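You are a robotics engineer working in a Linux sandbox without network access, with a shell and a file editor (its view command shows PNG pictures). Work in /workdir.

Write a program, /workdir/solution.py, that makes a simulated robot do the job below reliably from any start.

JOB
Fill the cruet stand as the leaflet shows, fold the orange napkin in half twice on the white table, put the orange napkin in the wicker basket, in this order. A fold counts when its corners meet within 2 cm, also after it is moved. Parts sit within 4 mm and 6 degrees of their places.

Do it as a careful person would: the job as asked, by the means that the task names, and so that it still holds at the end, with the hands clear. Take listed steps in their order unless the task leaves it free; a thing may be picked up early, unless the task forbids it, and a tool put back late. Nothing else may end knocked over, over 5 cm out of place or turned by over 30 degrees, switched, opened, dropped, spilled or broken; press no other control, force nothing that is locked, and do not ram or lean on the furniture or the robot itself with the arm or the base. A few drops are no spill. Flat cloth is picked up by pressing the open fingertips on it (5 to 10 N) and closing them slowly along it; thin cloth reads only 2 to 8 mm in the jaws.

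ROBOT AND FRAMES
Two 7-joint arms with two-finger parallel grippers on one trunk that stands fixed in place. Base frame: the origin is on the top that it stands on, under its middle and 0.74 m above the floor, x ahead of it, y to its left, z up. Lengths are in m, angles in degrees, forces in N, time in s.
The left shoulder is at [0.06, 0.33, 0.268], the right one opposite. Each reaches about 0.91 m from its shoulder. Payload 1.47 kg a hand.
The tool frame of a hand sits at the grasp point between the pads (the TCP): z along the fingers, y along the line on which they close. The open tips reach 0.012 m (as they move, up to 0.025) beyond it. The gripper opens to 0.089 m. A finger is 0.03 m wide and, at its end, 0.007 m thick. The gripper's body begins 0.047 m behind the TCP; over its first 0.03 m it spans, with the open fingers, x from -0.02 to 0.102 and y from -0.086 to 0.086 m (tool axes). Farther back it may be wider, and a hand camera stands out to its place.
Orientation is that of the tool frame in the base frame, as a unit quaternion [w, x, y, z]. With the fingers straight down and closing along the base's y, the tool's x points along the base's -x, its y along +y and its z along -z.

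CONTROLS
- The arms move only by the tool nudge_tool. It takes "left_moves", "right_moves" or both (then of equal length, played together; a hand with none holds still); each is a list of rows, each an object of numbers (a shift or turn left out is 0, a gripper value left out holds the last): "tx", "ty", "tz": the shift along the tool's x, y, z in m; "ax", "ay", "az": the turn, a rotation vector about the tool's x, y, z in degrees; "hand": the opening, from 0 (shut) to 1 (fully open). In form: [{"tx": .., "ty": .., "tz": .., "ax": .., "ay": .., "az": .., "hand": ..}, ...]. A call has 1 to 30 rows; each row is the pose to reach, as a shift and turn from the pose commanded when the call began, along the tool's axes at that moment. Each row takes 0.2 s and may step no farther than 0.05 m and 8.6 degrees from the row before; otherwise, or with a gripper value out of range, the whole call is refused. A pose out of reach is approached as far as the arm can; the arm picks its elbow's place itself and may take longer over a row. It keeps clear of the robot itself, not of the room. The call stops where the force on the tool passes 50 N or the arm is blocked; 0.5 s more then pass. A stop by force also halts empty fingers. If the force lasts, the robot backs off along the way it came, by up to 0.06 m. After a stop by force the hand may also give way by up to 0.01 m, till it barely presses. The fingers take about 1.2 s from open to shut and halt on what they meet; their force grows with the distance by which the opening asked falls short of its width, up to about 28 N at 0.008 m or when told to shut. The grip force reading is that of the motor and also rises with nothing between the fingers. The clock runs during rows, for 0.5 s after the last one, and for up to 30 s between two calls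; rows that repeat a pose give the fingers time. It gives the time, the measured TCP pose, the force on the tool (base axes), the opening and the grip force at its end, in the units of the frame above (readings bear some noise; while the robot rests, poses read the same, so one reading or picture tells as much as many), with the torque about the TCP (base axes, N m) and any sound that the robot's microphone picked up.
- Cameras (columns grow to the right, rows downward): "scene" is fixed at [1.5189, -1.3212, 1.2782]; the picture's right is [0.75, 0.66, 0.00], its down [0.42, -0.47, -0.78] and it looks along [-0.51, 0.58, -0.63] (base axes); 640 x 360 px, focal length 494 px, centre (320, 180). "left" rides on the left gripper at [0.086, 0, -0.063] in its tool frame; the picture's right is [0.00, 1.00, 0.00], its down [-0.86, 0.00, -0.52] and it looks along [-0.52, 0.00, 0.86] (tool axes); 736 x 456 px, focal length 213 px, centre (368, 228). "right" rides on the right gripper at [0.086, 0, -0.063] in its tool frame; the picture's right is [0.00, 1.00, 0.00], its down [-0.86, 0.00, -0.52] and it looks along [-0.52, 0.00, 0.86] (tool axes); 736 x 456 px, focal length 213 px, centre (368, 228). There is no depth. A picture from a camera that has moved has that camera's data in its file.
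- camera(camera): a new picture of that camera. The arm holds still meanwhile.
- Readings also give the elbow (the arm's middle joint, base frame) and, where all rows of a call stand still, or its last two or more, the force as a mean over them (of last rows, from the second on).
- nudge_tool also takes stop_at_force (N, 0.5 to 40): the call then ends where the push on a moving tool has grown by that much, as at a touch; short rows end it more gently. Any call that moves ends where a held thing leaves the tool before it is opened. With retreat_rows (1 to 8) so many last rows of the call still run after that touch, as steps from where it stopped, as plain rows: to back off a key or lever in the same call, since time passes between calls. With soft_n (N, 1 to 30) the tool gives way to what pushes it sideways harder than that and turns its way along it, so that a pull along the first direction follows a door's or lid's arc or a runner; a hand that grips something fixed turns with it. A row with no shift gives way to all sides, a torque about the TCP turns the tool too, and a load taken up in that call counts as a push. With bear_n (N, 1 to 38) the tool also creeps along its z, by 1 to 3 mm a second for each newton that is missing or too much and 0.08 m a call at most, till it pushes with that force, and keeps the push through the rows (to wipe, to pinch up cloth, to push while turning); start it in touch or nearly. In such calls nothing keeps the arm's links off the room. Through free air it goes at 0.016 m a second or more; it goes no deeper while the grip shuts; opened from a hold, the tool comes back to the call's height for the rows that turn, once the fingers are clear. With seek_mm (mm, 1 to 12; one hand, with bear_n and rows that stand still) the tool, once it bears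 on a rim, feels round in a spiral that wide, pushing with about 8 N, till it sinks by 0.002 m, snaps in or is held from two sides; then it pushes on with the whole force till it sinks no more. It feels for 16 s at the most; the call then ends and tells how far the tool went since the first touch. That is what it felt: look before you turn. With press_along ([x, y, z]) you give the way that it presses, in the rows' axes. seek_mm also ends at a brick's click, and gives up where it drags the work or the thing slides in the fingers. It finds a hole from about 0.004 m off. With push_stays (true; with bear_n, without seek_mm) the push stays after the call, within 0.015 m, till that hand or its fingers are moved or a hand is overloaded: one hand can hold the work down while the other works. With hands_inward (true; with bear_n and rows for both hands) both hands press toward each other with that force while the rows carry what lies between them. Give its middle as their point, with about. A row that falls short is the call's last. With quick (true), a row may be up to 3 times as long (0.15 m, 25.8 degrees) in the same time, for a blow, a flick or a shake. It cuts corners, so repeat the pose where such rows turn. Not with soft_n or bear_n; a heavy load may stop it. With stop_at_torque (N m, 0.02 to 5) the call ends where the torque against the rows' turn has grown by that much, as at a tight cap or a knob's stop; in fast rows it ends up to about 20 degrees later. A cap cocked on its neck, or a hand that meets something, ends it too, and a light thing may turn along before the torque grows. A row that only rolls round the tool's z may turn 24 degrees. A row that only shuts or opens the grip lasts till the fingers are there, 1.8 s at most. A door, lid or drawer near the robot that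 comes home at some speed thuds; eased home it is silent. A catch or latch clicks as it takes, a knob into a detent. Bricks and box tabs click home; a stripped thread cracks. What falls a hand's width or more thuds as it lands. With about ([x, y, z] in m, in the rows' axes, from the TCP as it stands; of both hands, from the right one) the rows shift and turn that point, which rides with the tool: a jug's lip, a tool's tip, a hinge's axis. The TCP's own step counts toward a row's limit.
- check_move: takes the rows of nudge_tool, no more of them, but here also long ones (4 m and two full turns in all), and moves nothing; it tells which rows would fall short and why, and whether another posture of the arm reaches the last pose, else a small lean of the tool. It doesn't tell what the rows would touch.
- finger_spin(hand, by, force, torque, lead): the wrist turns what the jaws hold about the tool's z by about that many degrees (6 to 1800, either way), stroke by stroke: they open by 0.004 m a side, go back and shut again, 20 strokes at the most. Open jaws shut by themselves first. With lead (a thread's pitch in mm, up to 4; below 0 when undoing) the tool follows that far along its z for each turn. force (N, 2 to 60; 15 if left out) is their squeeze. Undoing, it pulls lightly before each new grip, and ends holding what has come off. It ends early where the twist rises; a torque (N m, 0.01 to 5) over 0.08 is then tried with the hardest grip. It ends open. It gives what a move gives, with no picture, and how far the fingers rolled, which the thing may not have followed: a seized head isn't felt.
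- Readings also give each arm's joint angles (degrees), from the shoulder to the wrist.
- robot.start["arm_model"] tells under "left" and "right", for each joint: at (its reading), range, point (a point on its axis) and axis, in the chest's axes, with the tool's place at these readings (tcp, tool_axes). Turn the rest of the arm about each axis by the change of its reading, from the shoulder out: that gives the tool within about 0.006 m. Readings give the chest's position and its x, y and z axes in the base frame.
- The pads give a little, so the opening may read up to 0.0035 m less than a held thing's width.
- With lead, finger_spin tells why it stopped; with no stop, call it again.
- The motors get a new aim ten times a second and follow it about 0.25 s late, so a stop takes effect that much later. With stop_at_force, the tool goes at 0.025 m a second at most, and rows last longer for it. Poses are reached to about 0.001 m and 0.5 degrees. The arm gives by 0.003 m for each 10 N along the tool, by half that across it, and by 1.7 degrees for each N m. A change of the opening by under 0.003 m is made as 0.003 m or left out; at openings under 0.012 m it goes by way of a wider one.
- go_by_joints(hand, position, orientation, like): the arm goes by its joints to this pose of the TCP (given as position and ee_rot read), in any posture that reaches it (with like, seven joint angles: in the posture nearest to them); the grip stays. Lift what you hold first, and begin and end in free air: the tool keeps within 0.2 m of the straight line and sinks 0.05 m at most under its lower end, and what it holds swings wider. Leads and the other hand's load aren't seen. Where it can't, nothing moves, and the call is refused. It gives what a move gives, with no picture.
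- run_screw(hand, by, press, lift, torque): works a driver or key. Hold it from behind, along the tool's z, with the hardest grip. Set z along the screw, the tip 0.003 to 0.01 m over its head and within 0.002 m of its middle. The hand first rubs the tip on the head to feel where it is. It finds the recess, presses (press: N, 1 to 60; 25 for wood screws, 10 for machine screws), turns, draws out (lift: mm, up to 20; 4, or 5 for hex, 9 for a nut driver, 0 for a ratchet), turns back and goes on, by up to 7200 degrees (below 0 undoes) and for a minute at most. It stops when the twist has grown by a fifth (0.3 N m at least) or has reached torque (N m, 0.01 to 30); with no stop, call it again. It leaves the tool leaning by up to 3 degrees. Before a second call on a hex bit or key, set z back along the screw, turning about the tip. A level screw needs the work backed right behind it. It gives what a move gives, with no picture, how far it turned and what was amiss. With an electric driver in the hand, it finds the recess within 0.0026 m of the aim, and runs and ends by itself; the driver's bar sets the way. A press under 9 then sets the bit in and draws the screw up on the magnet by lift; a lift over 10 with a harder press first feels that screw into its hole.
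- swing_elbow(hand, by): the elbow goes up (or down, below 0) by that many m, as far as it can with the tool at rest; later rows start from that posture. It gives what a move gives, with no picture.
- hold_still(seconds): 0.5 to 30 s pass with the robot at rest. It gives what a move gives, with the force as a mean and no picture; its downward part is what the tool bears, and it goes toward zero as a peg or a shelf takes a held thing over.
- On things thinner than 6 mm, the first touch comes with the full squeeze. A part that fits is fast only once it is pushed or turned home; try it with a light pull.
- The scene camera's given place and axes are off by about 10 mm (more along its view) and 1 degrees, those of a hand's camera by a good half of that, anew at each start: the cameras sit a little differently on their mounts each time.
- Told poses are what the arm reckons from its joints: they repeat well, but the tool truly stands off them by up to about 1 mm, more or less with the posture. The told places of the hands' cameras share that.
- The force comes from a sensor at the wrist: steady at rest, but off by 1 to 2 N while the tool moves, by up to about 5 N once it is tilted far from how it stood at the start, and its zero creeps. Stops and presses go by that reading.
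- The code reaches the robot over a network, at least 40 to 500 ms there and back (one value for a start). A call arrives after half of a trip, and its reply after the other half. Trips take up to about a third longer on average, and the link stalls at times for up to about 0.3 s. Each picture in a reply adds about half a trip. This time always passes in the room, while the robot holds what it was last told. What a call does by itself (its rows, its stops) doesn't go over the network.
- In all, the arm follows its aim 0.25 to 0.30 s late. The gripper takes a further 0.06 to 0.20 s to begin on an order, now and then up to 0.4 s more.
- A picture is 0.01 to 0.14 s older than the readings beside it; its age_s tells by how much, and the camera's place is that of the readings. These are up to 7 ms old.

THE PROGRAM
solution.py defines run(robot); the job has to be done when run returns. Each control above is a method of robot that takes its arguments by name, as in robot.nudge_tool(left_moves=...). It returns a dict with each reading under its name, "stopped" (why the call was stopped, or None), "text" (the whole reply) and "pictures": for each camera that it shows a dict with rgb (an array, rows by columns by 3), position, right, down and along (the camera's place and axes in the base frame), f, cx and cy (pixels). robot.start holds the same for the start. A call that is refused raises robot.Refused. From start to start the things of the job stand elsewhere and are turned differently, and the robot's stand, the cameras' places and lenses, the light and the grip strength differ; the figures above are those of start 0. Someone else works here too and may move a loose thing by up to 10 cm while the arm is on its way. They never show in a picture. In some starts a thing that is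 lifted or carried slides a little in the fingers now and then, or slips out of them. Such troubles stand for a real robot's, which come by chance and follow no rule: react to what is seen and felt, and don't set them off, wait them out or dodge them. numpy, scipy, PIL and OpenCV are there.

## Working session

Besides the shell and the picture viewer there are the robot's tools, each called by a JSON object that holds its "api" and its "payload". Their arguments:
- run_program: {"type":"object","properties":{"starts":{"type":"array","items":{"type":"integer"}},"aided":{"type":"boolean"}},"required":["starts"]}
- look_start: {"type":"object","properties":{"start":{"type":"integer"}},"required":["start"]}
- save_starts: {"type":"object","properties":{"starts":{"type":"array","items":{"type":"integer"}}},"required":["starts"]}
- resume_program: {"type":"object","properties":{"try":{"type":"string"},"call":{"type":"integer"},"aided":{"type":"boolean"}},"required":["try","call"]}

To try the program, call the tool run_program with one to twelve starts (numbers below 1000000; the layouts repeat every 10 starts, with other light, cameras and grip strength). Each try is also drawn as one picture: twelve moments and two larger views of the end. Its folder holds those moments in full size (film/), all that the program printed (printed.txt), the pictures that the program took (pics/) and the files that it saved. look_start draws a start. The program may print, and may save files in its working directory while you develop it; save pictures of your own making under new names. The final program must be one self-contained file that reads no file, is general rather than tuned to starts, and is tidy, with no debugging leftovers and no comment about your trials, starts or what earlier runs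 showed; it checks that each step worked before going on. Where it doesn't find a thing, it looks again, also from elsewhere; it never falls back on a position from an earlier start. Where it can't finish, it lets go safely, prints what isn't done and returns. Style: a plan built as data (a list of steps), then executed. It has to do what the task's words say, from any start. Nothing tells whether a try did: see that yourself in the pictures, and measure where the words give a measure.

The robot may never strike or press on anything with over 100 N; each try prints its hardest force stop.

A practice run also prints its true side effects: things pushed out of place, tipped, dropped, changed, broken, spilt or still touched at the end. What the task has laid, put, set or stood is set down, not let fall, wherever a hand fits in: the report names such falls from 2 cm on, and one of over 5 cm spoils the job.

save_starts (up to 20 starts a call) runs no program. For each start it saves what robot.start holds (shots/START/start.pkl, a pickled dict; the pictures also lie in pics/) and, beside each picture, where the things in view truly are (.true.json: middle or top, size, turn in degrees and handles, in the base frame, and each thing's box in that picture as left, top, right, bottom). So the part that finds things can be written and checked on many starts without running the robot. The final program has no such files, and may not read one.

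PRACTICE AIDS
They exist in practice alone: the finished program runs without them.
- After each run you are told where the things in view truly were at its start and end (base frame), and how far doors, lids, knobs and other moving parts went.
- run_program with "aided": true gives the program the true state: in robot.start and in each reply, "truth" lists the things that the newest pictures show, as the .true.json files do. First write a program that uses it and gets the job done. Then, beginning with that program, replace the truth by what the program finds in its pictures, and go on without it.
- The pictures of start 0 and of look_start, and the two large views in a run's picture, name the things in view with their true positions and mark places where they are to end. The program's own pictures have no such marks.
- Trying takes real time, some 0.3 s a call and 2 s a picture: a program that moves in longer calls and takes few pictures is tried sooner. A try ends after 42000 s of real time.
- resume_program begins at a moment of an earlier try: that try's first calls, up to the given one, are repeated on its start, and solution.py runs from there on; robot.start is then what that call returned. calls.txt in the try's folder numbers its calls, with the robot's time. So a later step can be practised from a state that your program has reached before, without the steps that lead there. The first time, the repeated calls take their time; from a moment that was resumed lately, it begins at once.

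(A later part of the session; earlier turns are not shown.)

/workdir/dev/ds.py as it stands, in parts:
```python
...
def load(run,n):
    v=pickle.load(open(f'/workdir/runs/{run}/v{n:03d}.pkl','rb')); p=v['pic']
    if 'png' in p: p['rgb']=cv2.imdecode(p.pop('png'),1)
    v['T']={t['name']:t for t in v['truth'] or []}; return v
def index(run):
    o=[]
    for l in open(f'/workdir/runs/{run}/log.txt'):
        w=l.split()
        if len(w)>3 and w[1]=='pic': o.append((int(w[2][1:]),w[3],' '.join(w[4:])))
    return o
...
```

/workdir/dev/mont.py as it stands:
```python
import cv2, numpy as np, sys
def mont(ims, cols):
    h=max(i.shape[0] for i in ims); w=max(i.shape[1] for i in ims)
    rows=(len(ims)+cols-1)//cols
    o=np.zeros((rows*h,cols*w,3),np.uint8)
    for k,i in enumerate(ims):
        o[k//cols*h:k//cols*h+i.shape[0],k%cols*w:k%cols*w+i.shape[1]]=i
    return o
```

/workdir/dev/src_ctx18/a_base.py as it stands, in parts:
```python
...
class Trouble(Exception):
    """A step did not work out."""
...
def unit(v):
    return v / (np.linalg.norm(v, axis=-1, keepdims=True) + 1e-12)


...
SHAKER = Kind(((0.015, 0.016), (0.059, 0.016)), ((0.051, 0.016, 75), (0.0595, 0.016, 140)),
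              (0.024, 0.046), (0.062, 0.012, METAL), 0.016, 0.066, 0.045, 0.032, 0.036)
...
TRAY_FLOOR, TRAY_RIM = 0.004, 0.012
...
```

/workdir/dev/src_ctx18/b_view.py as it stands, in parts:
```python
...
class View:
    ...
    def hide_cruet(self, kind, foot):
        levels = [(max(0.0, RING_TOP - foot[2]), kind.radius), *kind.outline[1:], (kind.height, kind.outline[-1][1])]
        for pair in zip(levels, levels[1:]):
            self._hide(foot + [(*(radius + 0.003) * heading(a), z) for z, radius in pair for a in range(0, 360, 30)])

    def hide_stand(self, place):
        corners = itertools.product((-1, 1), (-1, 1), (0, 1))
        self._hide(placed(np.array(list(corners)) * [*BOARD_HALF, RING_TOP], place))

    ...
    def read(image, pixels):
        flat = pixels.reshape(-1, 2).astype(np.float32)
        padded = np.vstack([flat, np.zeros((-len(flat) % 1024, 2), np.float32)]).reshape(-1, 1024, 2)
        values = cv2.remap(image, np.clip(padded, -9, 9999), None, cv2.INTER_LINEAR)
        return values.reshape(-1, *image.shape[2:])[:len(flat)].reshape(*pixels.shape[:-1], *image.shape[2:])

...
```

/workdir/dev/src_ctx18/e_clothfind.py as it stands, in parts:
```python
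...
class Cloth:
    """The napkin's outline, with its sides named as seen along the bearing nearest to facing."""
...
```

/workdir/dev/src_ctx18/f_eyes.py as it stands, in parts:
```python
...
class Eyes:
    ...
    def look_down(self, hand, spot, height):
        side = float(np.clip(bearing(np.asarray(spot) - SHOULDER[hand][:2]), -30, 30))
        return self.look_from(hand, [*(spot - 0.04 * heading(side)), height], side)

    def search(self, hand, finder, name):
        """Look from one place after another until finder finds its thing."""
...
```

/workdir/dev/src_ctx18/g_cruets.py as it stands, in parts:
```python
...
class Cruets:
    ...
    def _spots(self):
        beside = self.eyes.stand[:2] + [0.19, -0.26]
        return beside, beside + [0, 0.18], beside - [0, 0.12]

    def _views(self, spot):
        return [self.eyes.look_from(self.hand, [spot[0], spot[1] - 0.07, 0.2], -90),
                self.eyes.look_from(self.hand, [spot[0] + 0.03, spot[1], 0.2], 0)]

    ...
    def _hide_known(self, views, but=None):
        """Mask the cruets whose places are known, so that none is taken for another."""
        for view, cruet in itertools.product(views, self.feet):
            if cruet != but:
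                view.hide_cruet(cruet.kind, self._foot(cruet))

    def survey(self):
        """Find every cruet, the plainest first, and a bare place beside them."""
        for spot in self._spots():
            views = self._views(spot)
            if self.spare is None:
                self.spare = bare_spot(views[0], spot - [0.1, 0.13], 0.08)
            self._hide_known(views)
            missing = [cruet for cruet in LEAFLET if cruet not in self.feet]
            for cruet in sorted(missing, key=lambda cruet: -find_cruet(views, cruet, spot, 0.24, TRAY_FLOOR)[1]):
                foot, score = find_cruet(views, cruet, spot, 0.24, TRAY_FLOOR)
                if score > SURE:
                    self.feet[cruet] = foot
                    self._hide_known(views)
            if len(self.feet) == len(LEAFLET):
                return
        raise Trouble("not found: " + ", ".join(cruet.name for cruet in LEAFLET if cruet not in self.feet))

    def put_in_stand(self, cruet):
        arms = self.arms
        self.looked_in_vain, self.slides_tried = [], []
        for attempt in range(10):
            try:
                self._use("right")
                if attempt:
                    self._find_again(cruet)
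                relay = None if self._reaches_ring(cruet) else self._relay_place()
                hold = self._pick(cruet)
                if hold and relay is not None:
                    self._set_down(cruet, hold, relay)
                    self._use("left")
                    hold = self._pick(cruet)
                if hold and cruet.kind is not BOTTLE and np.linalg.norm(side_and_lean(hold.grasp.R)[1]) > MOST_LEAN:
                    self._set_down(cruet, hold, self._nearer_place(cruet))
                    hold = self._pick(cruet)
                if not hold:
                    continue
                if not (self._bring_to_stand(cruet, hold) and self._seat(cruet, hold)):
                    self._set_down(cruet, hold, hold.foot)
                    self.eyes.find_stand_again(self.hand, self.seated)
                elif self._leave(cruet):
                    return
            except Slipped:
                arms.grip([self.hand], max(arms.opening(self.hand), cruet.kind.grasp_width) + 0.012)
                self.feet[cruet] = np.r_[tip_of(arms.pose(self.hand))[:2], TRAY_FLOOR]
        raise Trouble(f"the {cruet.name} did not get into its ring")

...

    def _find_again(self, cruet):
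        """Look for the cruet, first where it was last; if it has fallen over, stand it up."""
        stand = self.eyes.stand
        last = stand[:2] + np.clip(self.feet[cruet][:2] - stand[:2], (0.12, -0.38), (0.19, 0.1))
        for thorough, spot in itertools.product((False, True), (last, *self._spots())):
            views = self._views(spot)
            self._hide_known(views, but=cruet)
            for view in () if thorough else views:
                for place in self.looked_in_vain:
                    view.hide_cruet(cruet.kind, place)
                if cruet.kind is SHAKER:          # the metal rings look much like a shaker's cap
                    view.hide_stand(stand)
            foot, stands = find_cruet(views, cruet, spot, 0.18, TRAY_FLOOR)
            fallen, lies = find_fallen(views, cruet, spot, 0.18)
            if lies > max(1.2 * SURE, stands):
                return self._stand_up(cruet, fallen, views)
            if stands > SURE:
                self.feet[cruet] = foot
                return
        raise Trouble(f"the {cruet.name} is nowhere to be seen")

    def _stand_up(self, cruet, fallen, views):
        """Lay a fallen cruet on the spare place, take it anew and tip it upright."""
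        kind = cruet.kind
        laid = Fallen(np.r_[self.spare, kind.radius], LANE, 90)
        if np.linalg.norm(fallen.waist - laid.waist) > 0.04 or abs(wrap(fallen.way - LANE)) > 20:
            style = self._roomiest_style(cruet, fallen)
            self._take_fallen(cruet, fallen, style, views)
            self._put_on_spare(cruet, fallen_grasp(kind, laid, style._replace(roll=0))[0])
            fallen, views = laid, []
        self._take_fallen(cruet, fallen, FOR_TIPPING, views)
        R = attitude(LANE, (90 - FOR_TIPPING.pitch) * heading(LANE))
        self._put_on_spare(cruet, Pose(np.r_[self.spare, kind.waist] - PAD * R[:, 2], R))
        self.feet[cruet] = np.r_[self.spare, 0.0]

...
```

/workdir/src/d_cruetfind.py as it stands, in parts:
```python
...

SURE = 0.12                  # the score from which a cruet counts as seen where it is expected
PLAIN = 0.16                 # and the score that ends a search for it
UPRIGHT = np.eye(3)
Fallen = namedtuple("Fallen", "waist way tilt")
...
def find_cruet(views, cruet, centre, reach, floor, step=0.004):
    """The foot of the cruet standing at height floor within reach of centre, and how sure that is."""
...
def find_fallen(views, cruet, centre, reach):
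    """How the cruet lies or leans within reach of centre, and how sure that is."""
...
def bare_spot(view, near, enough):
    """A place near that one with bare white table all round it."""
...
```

```bash
cd /workdir; python - <<'E'
p='src/d_cruetfind.py'; s=open(p).read()
s=s.replace("SURE = 0.12                  # the score from which a cruet counts as seen where it is expected\nPLAIN = 0.16                 # and the score that ends a search for it\n",
"SURE = 0.12                  # the score from which a cruet counts as seen\nPLAIN = 0.3                  # and the one that ends a search for it at once\n")
open(p,'w').write(s)
p='src/g_cruets.py'; s=open(p).read()
a=s.index("        for spot in self._spots():\n            views = self._views(spot)\n            if self.spare"); b=s.index("            self._hide_known(views)\n            missing")
s=s[:a]+'''        views = []
        for spot, enough in zip(self._spots(), (1.3 * SURE, 1.3 * SURE, SURE)):
            views += self._views(spot)
            if self.spare is None:
                self.spare = bare_spot(views[0], spot - [0.1, 0.13], 0.08)
'''+s[b:]
s=s.replace("                if score > SURE:\n                    self.feet[cruet] = foot\n                    self._hide_known(views)","                if score > enough:\n                    self.feet[cruet] = foot\n                    self._hide_known(views)")
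s=s.replace("                    self._find_again(cruet)\n","                    self._find_again(cruet, thorough=attempt % 4 == 0)\n")
a=s.index("    def _find_again("); b=s.index("    def _stand_up(")
s=s[:a]+'''    def _sighting(self, cruet, spot, thorough):
        """What looks most like the cruet near spot: its score, its foot or how it has fallen, and the views."""
        views = self._views(spot)
        self._hide_known(views, but=cruet)
        for view in () if thorough else views:
            for place in self.looked_in_vain:
                view.hide_cruet(cruet.kind, place)
            if cruet.kind is SHAKER:          # the metal rings look much like a shaker's cap
                view.hide_stand(self.eyes.stand)
        foot, stands = find_cruet(views, cruet, spot, 0.18, TRAY_FLOOR)
        fallen, lies = find_fallen(views, cruet, spot, 0.18)
        return (lies, fallen, views) if lies > max(1.2 * SURE, stands) else (stands, foot, views)

    def _find_again(self, cruet, thorough):
        """Look for the cruet, first where it was last; if it has fallen over, stand it up."""
        stand = self.eyes.stand
        last = stand[:2] + np.clip(self.feet[cruet][:2] - stand[:2], (0.12, -0.38), (0.19, 0.1))
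        sightings = []
        for spot in (last, *self._spots()):
            sightings.append(self._sighting(cruet, spot, thorough))
            if sightings[-1][0] > PLAIN:
                break
        score, found, views = max(sightings, key=lambda sighting: sighting[0])
        if score < SURE and thorough:
            raise Trouble(f"the {cruet.name} is nowhere to be seen")
        if score < SURE:
            self._find_again(cruet, thorough=True)
        elif isinstance(found, Fallen):
            self._stand_up(cruet, found, views)
        else:
            self.feet[cruet] = found

'''+s[b:]
open(p,'w').write(s)
E
cat src/i_napkin.py
```

```text
# ------------------------------------------------------------------ the napkin

INSET = 0.065                # how far from its corners the napkin is taken for the first fold
BEYOND = (0.001, 0.008)      # how far past the far hem the left and the right hand aim
STAGGER = 0.008              # how far to the right they aim, so that the layers end flush on that side
END_INSETS = (0.09, 0.09, 0.11, 0.09, 0.11)   # where the napkin's end is tried, in turn, for the second fold

# The way of the napkin's corner into the basket, in the basket's frame: x, y, height, the hand's side and its lean.
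# The lean holds the stiff second crease clear of the rim, which would roll it and shift the layers.
WAY_IN = ((0.0, 0.165, 0.056, 2, 20), (0.002, 0.13, 0.058, 4, 25), (0.004, 0.097, 0.058, 6, 25),
          (0.005, 0.064, 0.056, 7, 25), (0.003, 0.025, 0.056, 7, 25), (-0.008, -0.02, 0.056, 3, 25),
          (-0.028, -0.055, 0.05, -5, 25), (-0.042, -0.066, 0.018, -20, 0))


def rectangle(half, place):
    """Points round the edge of a rectangle."""
    along, edge = np.linspace(-1, 1, 13), np.ones(13)
    points = np.vstack([np.c_[along, edge], np.c_[along, -edge], np.c_[edge, along], np.c_[-edge, along]])
    return points * half @ spin(place[2])[:2, :2].T + place[:2]


def room_for(half, place, obstacles):
    """How far a rectangle at place keeps from the points obstacles."""
    return box_distance((obstacles - place[:2]) @ spin(place[2])[:2, :2], half).min()


def arms_gap(left_grip, right_grip):
    """How far the right wrist keeps from the left forearm, with both hands upright over the table."""
    elbow, wrist = elbow_and_wrist("left", np.r_[left_grip, 0.33])
    return np.linalg.norm(np.cross(np.r_[right_grip, 0.33] - SHOULDER["left"] - wrist, unit(elbow - wrist)))


class Napkin:
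    """Folds the napkin and puts it away; the left hand does all but the first fold alone."""

    hand = "left"

    def __init__(self, arms, eyes):
        self.arms, self.eyes, self.fingers = arms, eyes, Fingers(arms)
        self.middle, self.facing, self.cloth = None, 0.0, None

    def see(self, height=0.22):
        """Look down on the napkin; returns it as a Cloth."""
        eyes = self.eyes
        for attempt in range(5):
            if self.middle is None:
                self.middle = eyes.search(self.hand, spot_napkin, "napkin")
            view = eyes.look_down(self.hand, self.middle, min(0.33, height + 0.03 * attempt))
            rim, true_edge = napkin_rim(view, self.middle, eyes.basket)
            if rim is None:
                self.middle = None
                continue
            cloth = Cloth(rim, self.facing)
            self.middle, self.facing = cloth.middle, cloth.turn
            eyes.table_edge = eyes.table_edge or find_table_edge(view)
            if true_edge.all():
                return cloth
        raise Trouble("the napkin does not show as a whole")

    def see_basket(self, filled=False):
        eyes = self.eyes
        for _ in range(3):
            if eyes.basket is not None:
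                spot = eyes.basket[:2] + [-0.05, 0.08]
                eyes.basket = find_basket(eyes.look_down(self.hand, spot, 0.24), filled)
                if eyes.basket is not None:
                    return eyes.basket
            eyes.basket = eyes.search(self.hand, lambda view: find_basket(view, filled), "basket")
        raise Trouble("the basket does not show clearly")

    def obstacles(self):
        eyes = self.eyes
        return np.vstack([rectangle(BASKET_HALF, eyes.basket), rectangle(BOARD_HALF, eyes.stand),
                          SHOULDER["left"][:2] + 0.07 * np.array([heading(a) for a in range(0, 360, 15)]),
                          np.c_[np.linspace(0, 0.9, 60), np.full(60, eyes.table_edge + 0.005)]])

    def bring(self, cloth, goal, height=0.22):
        """Slide the napkin to goal (its middle's x, y and its turn); returns it as it then lies."""
        obstacles = self.obstacles()
        for _ in range(4):
            start = np.r_[cloth.middle, cloth.turn]
            if np.linalg.norm((goal - start) * [1, 1, 0.003]) < 0.012:
                return cloth
            via = detour(start, goal, lambda place: room_for(cloth.size / 2, place, obstacles), 0.03)
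            offset = [0, 0, -10 - (start[2] + goal[2]) / 2]
            self.fingers.slide(self.hand, [start + offset, via + offset, goal + offset])
            self.middle, self.facing = goal[:2], goal[2]
            cloth = self.see(height)
        raise Trouble("the napkin does not slide to where it is needed")

    def take(self, pinch, cloth, hems, inward, side):
        """Pinch up the hems, if the napkin still lies as cloth; returns whether they are held."""
        fingers = self.fingers
        fingers.poise(pinch, hems, inward, side)
        hems = {hand: self._hem_close_up(hand, cloth, hem, inward) for hand, hem in hems.items()}
        if any(hem is None for hem in hems.values()):
            return False
        at = fingers.poise(pinch, hems, inward, side)
        if fingers.pinch(pinch, at, inward):
            return True
        fingers.smooth_out(hems, inward, side)
        return False

    def _hem_close_up(self, hand, cloth, hem, inward):
        """Where the hem is, as seen from just above it; None if the napkin has been moved."""
        rim, true_edge = napkin_rim(self.eyes.look(hand), cloth.middle, self.eyes.basket)
        near = [] if rim is None else rim[true_edge & (np.linalg.norm(rim - hem, axis=1) < 0.1)]
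        if len(near) < 30 or np.percentile(KDTree(cloth.rim).query(near)[0], 70) > 0.012:
            return None
        depth, aside = ((near - hem) @ spin(bearing(inward))[:2, :2]).T
        depth = depth[np.abs(aside) < 0.02]
        return hem + inward * np.percentile(depth, 10) if len(depth) > 10 else None

    def _bench(self):
        """The place for the first fold: clear of things, and within easy reach of both hands."""
        eyes, left, right = self.eyes, SHOULDER["left"][:2], SHOULDER["right"][:2]
        half = np.full(2, NAPKIN_HALF)
        basket, stand = rectangle(BASKET_HALF, eyes.basket), rectangle(BOARD_HALF, eyes.stand)

        def cost(place):
            h = NAPKIN_HALF
            left_grip, right_grip, right_end, *outermost = place[:2] + np.array([
                (0.019 - h, h - INSET), (0.019 - h, INSET - h), (h + 0.02, INSET - h),
                (0.019 - h, h - INSET + 0.11), (h, h - INSET + 0.11), (-h, h + 0.01)]) @ spin(place[2])[:2, :2].T
            room = room_for(half, place, basket)
            beyond = np.linalg.norm(np.vstack([basket, stand]) - right_end, axis=1).min()
            stretch = np.linalg.norm(right_end - right)
            spare = [room - 0.024, room_for(half, place, stand) - 0.03, room_for(half, place, left[None]) - 0.11,
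                     eyes.table_edge - 0.025 - max(y for _, y in outermost), np.linalg.norm(right_grip - left) - 0.16,
                     beyond - 0.033, arms_gap(left_grip, right_grip) - 0.128, 0.805 - stretch]
            return (np.square(np.minimum(spare, 0) / 0.008).sum() + 2 * max(0, 0.035 - room)
                    + 6 * max(0, 0.044 - beyond)
                    + 10 * max(0, 0.255 - np.linalg.norm(left_grip - left))
                    + 2 * max(0, right_grip[1] - left[1])
                    + max(stretch, 0.62) + 5 * max(0, stretch - 0.76)
                    + 1.5 * max(np.linalg.norm(right_grip - right), 0.69) + 0.0003 * abs(place[2]))

        bounds = (0.35, 0.5), (eyes.table_edge - 0.4, eyes.table_edge - 0.2), (-35, 0)
        return differential_evolution(cost, bounds, strategy="rand1bin", tol=5e-4, seed=0, polish=False).x

    def fold_once(self):
        """Lay the near hem over onto the far one, with both hands."""
        arms, eyes = self.arms, self.eyes
        eyes.park("right")
        self.see_basket()
        for _ in range(4):
            cloth = self.see(0.28)
            if eyes.table_edge is None:
                eyes.table_edge = eyes.search(self.hand, find_table_edge, "table's edge")
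            cloth = self.bring(cloth, self._bench(), 0.26)
            near_right, near_left, far_right, far_left = (cloth.corner(a, b) for a in (-1, 1) for b in (-1, 1))
            side = bearing(near_left - near_right + far_left - far_right)
            forward, across = heading(side - 90), heading(side)
            hems = {"left": near_left - INSET * across, "right": near_right + INSET * across}
            far = {"left": far_left + (far_right - far_left) * INSET / (2 * NAPKIN_HALF) + BEYOND[0] * forward,
                   "right": far_right + (far_left - far_right) * INSET / (2 * NAPKIN_HALF) + BEYOND[1] * forward}
            if arms.pose("right").p[1] < -0.25:
                arms.glide({"right": reaching("right", [0.5, -0.2, 0.31], 90)})
            if self.take(SINGLE_HEM, cloth, hems, forward, side):
                break
            self._clear_right_hand()
        else:
            raise Trouble("the napkin's hem could not be picked up")
        grips = {hand: tip_of(arms.pose(hand))[:2] for hand in HANDS}
        ends = {hand: grips[hand] + forward * ((far[hand] - grips[hand]) @ forward) - STAGGER * across
                for hand in HANDS}
        self.fingers.lay_over(FIRST_LAY, ends, forward, side)
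        self._clear_right_hand()
        self.middle = self.middle + forward * NAPKIN_HALF / 2
        self._check_size(self.see(), (NAPKIN_HALF, 2 * NAPKIN_HALF))

    def _clear_right_hand(self):
        self.arms.rise("right", 0.24)
        self.eyes.park("right")

    def _check_size(self, cloth, size):
        self.cloth = cloth
        if np.abs(cloth.size - size - 0.008).max() > 0.025:
            raise Trouble("the folded napkin measures %.0f by %.0f cm" % tuple(100 * cloth.size))

    def fold_again(self):
        """Lay the right end over onto the left one."""
        cloth, hand = self.cloth, self.hand
        place = np.array([0.44, max(self.eyes.table_edge - 0.325, self.eyes.stand[1] + 0.345), 0.0])
        for inset in END_INSETS:
            cloth = self.bring(cloth, place)
            start, end = cloth.corner(1, -1), cloth.corner(1, 1)
            forward = unit(end - start)
            side = bearing(forward) - 90
            hem = start + inset * unit(cloth.corner(-1, -1) - start)
            if self.take(DOUBLE_HEM, cloth, {hand: hem}, forward, side):
                break
            cloth = self.see()
        else:
            raise Trouble("the napkin's end could not be picked up")
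        end = end + heading(side) * ((hem - start) @ heading(side))
        self.fingers.lay_over(SECOND_LAY, {hand: end}, forward, side)
        self.middle = self.middle + forward * NAPKIN_HALF / 2
        self._check_size(self.see(0.17), (NAPKIN_HALF, NAPKIN_HALF))

    def put_in_basket(self):
        """Take the napkin by the corner where its creases meet, and draw it in over the rim."""
        for _ in range(5):
            if not self._take_corner():
                continue
            self._draw_in()
            basket = self.see_basket(filled=True)
            rim, _ = napkin_rim(self.eyes.look_down(self.hand, basket[:2], 0.2), basket[:2])
            if rim is not None:
                outside = box_distance((rim - basket[:2]) @ spin(basket[2])[:2, :2], BASKET_HALF)
                if outside.max() < 0.005:
                    return
                if outside.min() < -0.03:
                    raise Trouble("the napkin hangs over the basket's rim")
            self.middle = None
        raise Trouble("the napkin does not lie in the basket")

    def _take_corner(self):
        basket = self.see_basket()
        cloth = self.see(0.17)
        self._check_size(cloth, (NAPKIN_HALF, NAPKIN_HALF))
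        cloth = self.bring(cloth, np.r_[basket[:2] + 0.292 * heading(basket[2] + 90), basket[2] + 40], 0.17)
        forward = heading(cloth.turn - 135)
        corner = cloth.corner(-1, -1)
        corner = corner + forward * ((cloth.rim - corner) @ forward).max()
        return (np.linalg.norm((self.see_basket() - basket)[:2]) < 0.008
                and self.take(CLOSED_CORNER, cloth, {self.hand: corner}, -forward, cloth.turn - 45))

    def _draw_in(self):
        """Lead the corner along WAY_IN and let go; if the basket starts to slide, go on higher."""
        arms, eyes, hand = self.arms, self.eyes, self.hand

        def at(x, y, height, side, lean):
            turn = eyes.basket[2]
            return reaching(hand, placed(np.array([x, y, height]), eyes.basket), turn + side, -lean * heading(turn))

        before, more = find_basket(eyes.look("scene"), filled=True), 0.0
        arms.move(hand, reaching(hand, np.r_[tip_of(arms.pose(hand))[:2], 0.05], self.facing - 45), step=0.008)
        for x, y, height, side, lean in WAY_IN[:-1]:
            arms.move(hand, at(x, y, height + more, side, lean), step=0.012)
            now = find_basket(eyes.look("scene"), filled=True)
            if before is not None and now is not None and np.linalg.norm((now - before)[:2]) > 0.012:
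                eyes.basket, before, more = eyes.basket + now - before, now, 0.035
                arms.move(hand, shifted(arms.pose(hand), UP * more), step=0.012)
            else:
                more = max(0.0, more - 0.015)
        arms.move(hand, at(*WAY_IN[-1]), step=0.01)
        self.fingers.spread([hand], heading(eyes.basket[2] + WAY_IN[-1][3] - 90), 0.03)
```

```bash
cd /workdir; grep -n -E "pic|##" runs/087_start58/log.txt | tail -16 | cut -c1-220; cd dev; cat > t58.py <<'E'
from ds import *
run=sys.argv[1]; ns=map(int,sys.argv[2:])
L=[cv2.resize(load(run,n)['pic']['rgb'][...,::-1],(490,304),interpolation=cv2.INTER_AREA) for n in ns]
while len(L)%3: L.append(L[-1]*0)
cv2.imwrite('/tmp/a.png',np.vstack([np.hstack(L[i:i+3]) for i in range(0,len(L),3)]))
E
python t58.py 087_start58 44 45 46 47 48 49
```

```text
174:157 265.7 put_in_stand:toothpick/_seat/settle   R4 [0.515, -0.1593, 0.1028] F[0.0, 0.0, -0.8] M[0.0, 0.02, -0.01] o0.032 g27.0 J[20.6, 12.8, 0.0, 123.2, -0.1, 44.0, 21.9]  
175:158 268.1 put_in_stand:toothpick/_seat  {'stop_at_force': 3} R5 [0.5162, -0.1589, 0.0674] F[-0.4, -0.1, 0.2] M[-0.03, 0.02, 0.0] o0.032 g26.9 J[20.7, 16.9, 0.0, 124.4, -0.8, 38.4, 22.3] stopped in row 5 (right hand):
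176:159 269.3 put_in_stand:toothpick/_leave/_release   R1 [0.5162, -0.1589, 0.0674] F[0.1, -0.2, -0.4] M[0.02, 0.03, 0.0] o0.0456 g0.0 J[20.7, 16.9, 0.0, 124.4, -0.8, 38.4, 22.3]  
177:160 270.6 put_in_stand:toothpick/_leave/_release/rise   R3 [0.5158, -0.1586, 0.1232] F[0.0, -0.1, -0.4] M[0.0, 0.01, -0.01] o0.0456 g0.1 J[20.8, 10.9, 0.1, 121.9, -1.0, 47.2, 22.6]  
178:161 pic v040 right put_in_stand:toothpick/_leave
181:164 pic v041 left fold_once/see_basket/search
182:165 pic v042 scene fold_once/see_basket/search
184:167 pic v043 left fold_once/see_basket/look_down
185:168 pic v044 left fold_once/see/search
187:170 pic v045 left fold_once/see/look_down
189:172 pic v046 left fold_once/see/look_down
191:174 pic v047 left fold_once/see/look_down
193:176 pic v048 left fold_once/see/look_down
195:178 pic v049 left fold_once/see/look_down
196:## TROUBLE see the napkin does not show as a whole
197:## TROUBLE fold_once the napkin does not show as a whole
```

View /tmp/a.png

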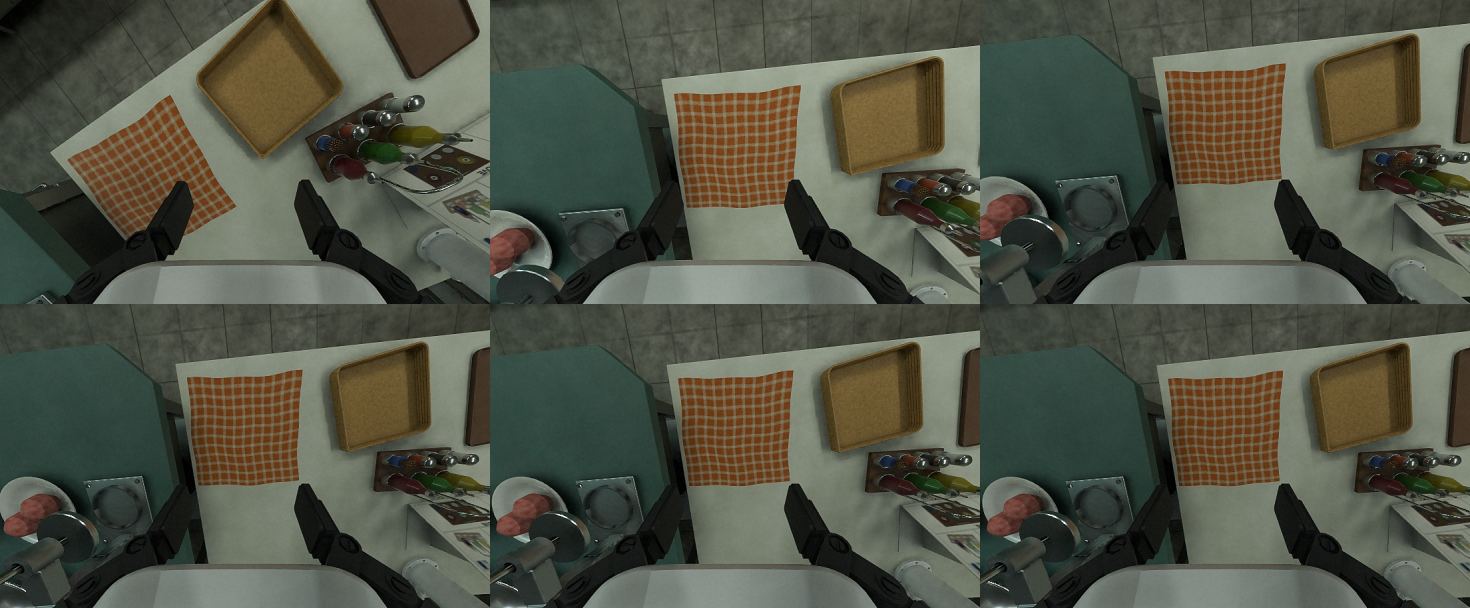

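```bash
cd /workdir; python - <<'E'
p='src/i_napkin.py'; s=open(p).read()
s=s.replace('''        """Look down on the napkin; returns it as a Cloth."""
        eyes = self.eyes
        for attempt in range(5):
            if self.middle is None:
                self.middle = eyes.search(self.hand, spot_napkin, "napkin")
            view = eyes.look_down(self.hand, self.middle, min(0.33, height + 0.03 * attempt))
''','''        """Look down on the napkin, going higher and toward what is hidden of it; returns it as a Cloth."""
        eyes, aside = self.eyes, 0.0
        for attempt in range(6):
            if self.middle is None:
                self.middle, aside = eyes.search(self.hand, spot_napkin, "napkin"), 0.0
            view = eyes.look_down(self.hand, self.middle + aside, min(0.33, height + 0.03 * attempt))
''')
s=s.replace('''            if true_edge.all():
                return cloth
        raise Trouble("the napkin does not show''','''            if true_edge.all():
                return cloth
            aside = aside + 0.03 * unit(rim[~true_edge].mean(0) - cloth.middle)
        raise Trouble("the napkin does not show''')
open(p,'w').write(s)
E
cat src/h_fingers.py src/j_plan.py; for r in 048 053 087; do for d in runs/${r}_*; do echo -n "$d "; grep -h "^## \(o \|F1\|F2\|BASKET\)" $d/log.txt | cut -c4- | tr '\n' ' ' | cut -c1-250; echo; done; done
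```

```text
# ------------------------------------------------------------------ handling cloth

# A pinch sets one finger on the cloth (depth in from the hem) and the other on the table (outside it).
# The hand is rolled till the load on the two, from -1 (all on the inner) to 1 (all on the outer), lies
# within balance. The outer finger then sweeps the hem up against the inner one, pressing with bear;
# follow is the share of the fingers' growing reach that the hand makes up for by rising.
# With all layers in the jaws, the opening lies within reads.
Pinch = namedtuple("Pinch", "depth outside thickness bear balance follow reads")
SINGLE_HEM = Pinch(0.045, 0.006, 0.001, 6, (-0.35, 0.35), 1.0, (0.0012, 0.006))
DOUBLE_HEM = Pinch(0.044, 0.008, 0.0014, 6, (-0.4, 0.4), 1.0, (0.0036, 0.008))
CLOSED_CORNER = Pinch(0.04, 0.012, 0.0015, 8, (-0.6, -0.1), 0.7, (0.0015, 0.03))

# The hems come down to height, short of where they are to lie, and are brushed over by stroke.
Lay = namedtuple("Lay", "height short stroke")
FIRST_LAY, SECOND_LAY = Lay(0.0065, 0.036, 0.036), Lay(0.0075, 0.049, 0.025)


class Fingers:
    """Slides, pinches and lays cloth."""

    def __init__(self, arms):
        self.arms = arms
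        self.table = dict.fromkeys(HANDS, 0.0)   # the height at which each hand last felt the table

    def slide(self, hand, places):
        """Press on the cloth and lead it through places, each its middle's x, y and the hand's side."""
        def over(place, height):
            return reaching(hand, np.r_[place[:2], height], place[2], pitch_only=True)

        arms = self.arms
        arms.glide({hand: reaching(hand, np.r_[places[0][:2], 0.16], places[0][2])}, 0.07)
        arms.move(hand, over(places[0], 0.06), over(places[0], 0.025))
        arms.move(hand, over(places[0], 0.0), step=0.008)
        arms.settle(hand, bear_n=5)
        for here, there in zip(places, places[1:]):
            height = lowest(arms.pose(hand))
            count = max(1, int(abs(there[2] - here[2]) / 4))
            arms.move(hand, *[over(here + (there - here) * k / count, height) for k in range(1, count + 1)],
                      step=0.02, bear_n=5)
        arms.rise(hand, 0.12)

    def poise(self, pinch, hems, inward, side):
        """Bring the hands over their places at the hems; returns their poses as a function of height."""
        opening = pinch.depth + pinch.outside
        middles = {hand: hem + inward * (pinch.depth - opening / 2) for hand, hem in hems.items()}
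        roll = -inward * np.degrees(np.arctan(pinch.thickness / (opening + FINGER_END)))

        def at(height):
            return {hand: reaching(hand, np.r_[middle, height], side, roll, True) for hand, middle in middles.items()}

        if max(np.linalg.norm(self.arms.pose(hand).p[:2] - middles[hand]) for hand in hems) > 0.04 or \
                max(abs(wrap(side_and_lean(self.arms.pose(hand).R)[0] - side)) for hand in hems) > 20:
            self.arms.glide({hand: reaching(hand, np.r_[middle, TRAVEL_HEIGHT], side)
                             for hand, middle in middles.items()}, opening)
        self.arms.follow([at(0.06)], step=0.03, opening=opening)
        return at

    def pinch(self, pinch, at, inward):
        """Take up the hems; returns whether each hand holds as much cloth as it should."""
        arms, opening, hands = self.arms, pinch.depth + pinch.outside, list(at(0.03))
        arms.follow([at(0.032)], step=0.03)
        if any(abs(arms.opening(hand) - opening) > 0.002 for hand in hands):
            arms.grip(hands, opening)
        arms.follow([at(0.008 + pinch.thickness + finger_reach(opening) - TIP)], step=0.008)
        self._level(pinch, hands, inward)
        for hand in hands:
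            self.table[hand] = lowest(arms.pose(hand)) + TIP - finger_reach(opening) - 0.0006
        arms.call("nudge_tool", **{hand + "_moves": self._sweep(pinch, hand, inward) for hand in hands},
                  bear_n=pinch.bear)
        ease = [{"tz": -rise, "hand": 0.0} for rise in (0.002, 0.004, 0.005, 0.005, 0.006, 0.006)]
        arms.call("nudge_tool", **{hand + "_moves": ease for hand in hands})
        return all(pinch.reads[0] <= arms.opening(hand) <= pinch.reads[1] for hand in hands)

    def _level(self, pinch, hands, inward):
        arms, opening = self.arms, pinch.depth + pinch.outside
        unloaded = {hand: arms.wrench(hand) for hand in hands}
        rolls = dict.fromkeys(hands, 0.0)
        for attempt in range(10):
            moves = {hand + "_moves": [{"ax": rolls[hand]}] * (4 if attempt else 6) for hand in hands}
            arms.call("nudge_tool", **moves, bear_n=pinch.bear, push_stays=True)
            for hand in hands:
                R = arms.pose(hand).R
                force, torque = arms.wrench(hand) - unloaded[hand]
                torque -= np.cross(R[:, 2] * finger_reach(opening), force)
                sense = np.sign(R[:2, 1] @ inward)
                balance = sense * (torque @ R[:, 0]) / max(force[2], 2) / (opening / 2 + 0.003)
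                good = balance <= pinch.balance[1] and (balance >= pinch.balance[0] or attempt >= 5)
                error = np.clip(balance - np.mean(pinch.balance), -1, 1)
                rolls[hand] = 0.0 if good else float(sense * error * 0.035 / (opening + FINGER_END))
            if not any(rolls.values()):
                return

    def _sweep(self, pinch, hand, inward):
        """Rows that shut the hand while its inner fingertip stays put and the outer one stays on the table."""
        R, start = self.arms.pose(hand).R, self.arms.opening(hand)
        sense = np.sign(R[:2, 1] @ inward)
        drop = max(0.0, np.tan(np.radians(-inward @ side_and_lean(R)[1]))) * (
            pinch.depth + pinch.outside + FINGER_END)

        def fingertip(opening):
            return np.array([0, sense * opening / 2, pinch.follow * finger_reach(opening)])

        def slope(opening):
            return np.degrees(np.arctan(drop / (opening + FINGER_END)))

        rows = []
        for opening in np.linspace(start, 0, int(start / 0.005) + 1)[1:]:
            roll = -sense * (slope(max(opening, 0.02)) - slope(start))
            x, y, z = fingertip(start) - Rotation.from_euler("x", roll, degrees=True).apply(fingertip(opening))
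            rows.append({"tx": x, "ty": y, "tz": z, "ax": roll,
                         "hand": max(opening, 0.014) / FULL_OPENING if opening else 0.0})
        return rows + rows[-1:] * 3

    def spread(self, hands, forward, opening, **options):
        """Open the hands so that the rear finger stays put and the other one pushes the hem forward."""
        moves = {}
        for hand in hands:
            R, rows = self.arms.pose(hand).R, []
            for width in np.linspace(0.004, opening, round(opening / 0.006) + 1)[1:]:
                x, y, z = R.T @ np.r_[forward * width / 2, 0 if options else abs(R[2, 1]) * width / 2]
                rows.append({"tx": x, "ty": y, "tz": z + TIP - finger_reach(width),
                             "hand": max(width, 0.014) / FULL_OPENING})
            moves[hand + "_moves"] = rows + rows[-1:] * 2
        self.arms.call("nudge_tool", **moves, **options)

    def stroke(self, hands, way):
        """Brush the standing hems over along way, then lift off."""
        poses = {hand: self.arms.pose(hand) for hand in hands}
        self.arms.release([{hand: shifted(pose, np.r_[way * share, z]) for hand, pose in poses.items()}
                           for share, z in ((0, 0.005), (0.55, 0.005), (1, 0), (1, 0.03))], step=0.008)

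    def smooth_out(self, hems, inward, side):
        """Let go of hems that were badly caught; then one finger pins the cloth and the other wipes it flat."""
        arms = self.arms

        def at(height):
            return {hand: reaching(hand, np.r_[hem + inward * 0.06, height], side, 1.5 * inward, True)
                    for hand, hem in hems.items()}

        self.spread(hems, -inward, 0.03)
        arms.release([{hand: shifted(arms.pose(hand), UP * 0.03) for hand in hems}, at(0.04)], step=0.01)
        arms.grip(hems, 0.004)
        arms.release([at(0.004)], step=0.01)
        arms.call("nudge_tool", **{hand + "_moves": [{}] * 5 for hand in hems}, bear_n=4)
        self.spread(hems, -inward, 0.08, bear_n=4)
        arms.release([{hand: shifted(arms.pose(hand), UP * 0.03) for hand in hems}], step=0.01)

    def lay_over(self, lay, ends, forward, side):
        """Lift the pinched hems and lay them over, so that they come to lie at ends."""
        arms = self.arms
        starts = {hand: tip_of(arms.pose(hand))[:2] for hand in ends}

        def at(places, ahead, z):
            return {hand: reaching(hand, np.r_[place + forward * ahead, z + self.table[hand]], side)
                    for hand, place in places.items()}

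        arms.follow([at(starts, 0, 0.04)], step=0.008)
        arms.follow([at(starts, 0.015, 0.08), at(starts, 0.06, 0.14)], step=0.02)
        arms.follow([at(ends, -back, back - 0.033) for back in (0.16, 0.12, 0.085)], step=0.02)
        last = {hand: shifted(pose, np.r_[-forward * (lay.short + 0.02), 0])
                for hand, pose in at(ends, 0.02, lay.height).items()}
        arms.follow([at(ends, -0.06, 0.03), last], step=0.01)
        self.spread(ends, forward, 0.03)
        self.stroke(ends, forward * lay.stroke)
        arms.release([at(ends, -0.08, 0.17)], step=0.03)


# ------------------------------------------------------------------ the plan

Step = namedtuple("Step", "what action arguments", defaults=[()])


def make_plan(arms):
    eyes = Eyes(arms)
    cruets, napkin = Cruets(arms, eyes), Napkin(arms, eyes)
    return [Step("find the cruet stand", eyes.calibrate),
            Step("find the cruets", cruets.survey),
            *[Step(f"put the {cruet.name} in its ring", cruets.put_in_stand, (cruet,)) for cruet in LEAFLET],
            Step("fold the napkin in half", napkin.fold_once),
            Step("fold the napkin in half again", napkin.fold_again),
            Step("put the napkin in the basket", napkin.put_in_basket)]


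def let_go(arms):
    """Set down whatever the hands still hold, and lift them clear."""
    for hand in HANDS:
        try:
            if arms.state[hand + "_finger_force"] > 3:
                now = arms.pose(hand)
                arms.move(hand, shifted(now, -UP * max(0.0, tip_of(now)[2] - 0.01)), step=0.01, stop_at_force=3)
                arms.grip([hand], arms.opening(hand) + 0.02)
            arms.rise(hand, TRAVEL_HEIGHT)
        except Trouble as trouble:
            print(f"The {hand} hand could not be taken clear: {trouble}")


def run(robot):
    arms = Arms(robot)
    plan = make_plan(arms)
    for number, step in enumerate(plan):
        try:
            step.action(*step.arguments)
        except Trouble as trouble:
            print(f"Could not {step.what}: {trouble}")
            print("Not done: " + "; ".join(later.what for later in plan[number:]))
            break
    else:
        print("The stand is filled, and the napkin lies folded in the basket.")
    let_go(arms)
runs/048_start13 
runs/048_start2 o 1.9 2.4  F1 R (-8,4) L (5,-5) | o 3.6  F2 (-6,7) (2,-2) (-2,2) MAX 12 z 31 | o 3.1  BASKET (-9,0) (-2,1) (-3,4) MAX 9 z 34 | 

runs/048_start21 o 2.4 2.4  F1 R (-9,6) L (-1,-1) | o 4.1  F2 (-10,6) (0,-5) (1,-4) MAX 14 z 30 | o 2.8  BASKET (-9,11) (1,4) (4,2) MAX 15 z 37 | 

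runs/048_start23 o 2.4 2.0  F1 R (-5,5) L (5,-3) | o 4.4  F2 (-5,6) (0,-2) (-4,1) MAX 9 z 29 | o 10.0  BASKET (-4,2) (1,2) (0,5) MAX 5 z 34 | 

runs/048_start24 o 2.3 2.3  

runs/048_start27 o 2.0 2.4  F1 R (-7,4) L (3,-2) | o 4.0  F2 (-6,6) (3,-2) (0,1) MAX 12 z 32 | o 2.7  BASKET (-8,2) (1,3) (0,6) MAX 9 z 35 | 

runs/048_start29 o 2.5 2.1  F1 R (-15,5) L (-5,-2) | o 4.0  F2 (-16,4) (-8,-2) (-2,0) MAX 16 z 35 | o 3.6  BASKET (-17,5) (-8,11) (-4,10) MAX 17 z 34 | 

runs/048_start30 o 2.4 2.4  F1 R (-7,4) L (3,-3) | o 3.6  F2 (-7,7) (-1,0) (-4,3) MAX 9 z 31 | o 4.8  BASKET (-17,5) (-13,13) (-16,16) MAX 22 z 32 | 

runs/048_start38 o 2.3 2.0  F1 R (-11,4) L (2,-5) | o 4.0  F2 (-14,7) (-4,-6) (-5,-1) MAX 16 z 31 | o 2.6  BASKET (-17,13) (-10,3) (-9,7) MAX 21 z 36 | 

runs/048_start39 o 2.0 2.0  F1 R (-3,6) L (4,-1) | o 4.5  F2 (-3,5) (0,-1) (-3,1) MAX 7 z 31 | o 12.5  BASKET (-13,15) (-12,17) (-15,17) MAX 22 z 35 | 

runs/048_start5 o 1.9 2.4  F1 R (-5,4) L (5,-4) | o 5.3  F2 (-3,5) (1,1) (-5,5) MAX 7 z 31 | o 2.9  BASKET (-1,1) (4,5) (-2,5) MAX 6 z 42 | 

runs/048_start6 o 2.4 2.0  F1 R (-8,4) L (4,-3) | o 4.0  F2 (-7,7) (0,-2) (-4,1) MAX 11 z 29 | o 10.3  BASKET (-7,3) (0,1) (-1,3) MAX 7 z 37 | 

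runs/053_start13 o 2.5 2.5  F1 R (8,-4) L (29,-12) | o 4.4  F2 (6,11) (9,6,-9) (-20,18,-9) MAX 31 z 24 | o 3.2  BASKET (2,19) (8,20) (-22,18) MAX 30 z 36 | 

runs/053_start24 o 2.3 2.3  F1 R (-4,2) L (7,-4) | o 4.4  F2 (-1,6) (0,0) (-7,4) MAX 8 z 29 | o 11.2  BASKET (-9,8) (-9,23) (-15,22) MAX 26 z 36 | 

runs/053_start29 o 2.1 2.5  F1 R (-4,5) L (4,-3) | o 4.0  F2 (-4,4) (2,-3) (-3,0) MAX 9 z 29 | o 2.9  BASKET (-6,4) (-1,4) (-2,2) MAX 7 z 35 | 

runs/053_start30 o 2.4 2.4  F1 R (-5,4,8) L (9,-3) | o 4.1  F2 (0,5) (3,-3) (-5,1) MAX 8 z 34 | o 10.8  BASKET (-6,3) (-1,8) (-4,9) MAX 10 z 31 | 

runs/053_start38 o 2.3 2.0  F1 R (-4,5) L (5,-3) | o 4.0  F2 (-4,5) (1,-2) (-4,0) MAX 8 z 29 | o 3.6  BASKET (-8,2) (-3,3) (-4,4) MAX 8 z 37 | 

runs/053_start39 o 2.0 2.0  F1 R (-5,5) L (5,-4) | o 4.0  F2 (-5,5) (-1,-4) (-5,0) MAX 9 z 29 | o 12.5  BASKET (-11,9) (-11,11) (-11,13) MAX 17 z 41 | 

runs/053_start41 o 2.4 2.4  F1 R (-3,5) L (6,-3) | o 4.4  F2 (-3,5) (4,-4) (-2,-1) MAX 11 z 31 | o 3.5  BASKET (-4,2) (2,1) (2,4) MAX 6 z 32 | 

runs/053_start42 o 2.3 2.3  F1 R (-1,6) L (5,-2) | o 4.8  F2 (-1,5) (0,-5) (-5,-3) MAX 10 z 29 | o 3.2  BASKET (-2,5) (9,-2) (5,-4) MAX 13 z 31 | 

runs/053_start43 o 2.0 2.4  F1 R (-3,4) L (10,-5) | o 4.1  F2 (-2,7) (3,-4) (-7,1) MAX 12 z 31 | o 3.1  BASKET (-5,11) (2,6) (-3,4) MAX 12 z 34 | 

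runs/053_start45 o 2.1 2.5  F1 R (-7,3) L (4,-4) | o 4.0  F2 (-6,7) (0,-3) (-4,0) MAX 11 z 29 | o 10.8  BASKET (-4,4) (2,-1) (4,5) MAX 8 z 35 | 

runs/053_start46 o 2.4 2.4  F1 R (-8,4) L (3,-4) | o 4.6  F2 (-7,5) (-2,-7) (-5,-2) MAX 12 z 30 | o 11.5  BASKET (-11,5) (-10,4) (-10,5) MAX 12 z 41 | 

runs/053_start47 
runs/087_start50 o 2.3 2.1  F1 R (0,6) L (5,-1) | o 12.5 BAD o 13.3 BAD o 10.4 BAD o 2.9 BAD o 2.9 BAD F2 (11,4) (-9,343) (-14,343) MAX 343 z 18 | 

runs/087_start51 o 2.3 2.0  F1 R (-2,4) L (9,-3) | o 4.0  F2 (-2,8) (3,1) (-6,5) MAX 9 z 30 | o 2.9  BASKET (-7,9) (12,6) (12,5) MAX 19 z 31 | 

runs/087_start52 o 2.2 2.2  F1 R (0,5) L (6,-2) | o 4.1  F2 (2,5) (6,1) (0,2) MAX 6 z 33 | o 13.7  BASKET (-10,4) (-9,7) (-12,7) MAX 14 z 34 | 

runs/087_start53 o 2.1 2.1  F1 R (-2,9,9) L (11,-4) | o 3.9  F2 (-2,7) (2,0) (-9,4) MAX 11 z 30 | o 3.6  BASKET (-10,8,10) (7,8) (6,8) MAX 18 z 33 | 

runs/087_start54 o 2.3 2.1  F1 R (2,6) L (8,-1) | o 12.5 BAD o 12.7 BAD o 11.7 BAD o 4.4  F2 (2,3) (8,0) (1,1) MAX 8 z 40 | o 3.6  BASKET (-6,0) (-6,0) (-4,-1) MAX 6 z 32 | 

runs/087_start55 
runs/087_start56 o 2.5 2.0  F1 R (-8,2) L (6,-6) | o 4.0  F2 (-7,7) (1,-3) (-5,4) MAX 12 z 33 | o 12.0  BASKET (-18,3) (-10,4) (-18,3) MAX 18 z 33 | 

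runs/087_start57 o 2.0 2.3  F1 R (-8,2) L (6,-5) | o 4.3  F2 (-10,7) (0,-4) (-6,2) MAX 14 z 30 | o 3.5  BASKET (-10,0) (-3,2) (-3,6,-7) MAX 11 z 33 | 

runs/087_start58 
runs/087_start59 o 2.0 2.0  F1 R (-9,2) L (3,-3) | o 4.0  F2 (-8,5) (2,0) (-1,3) MAX 11 z 29 | o 4.4  BASKET (-13,4) (-6,8) (-4,11) MAX 13 z 26 | 
```

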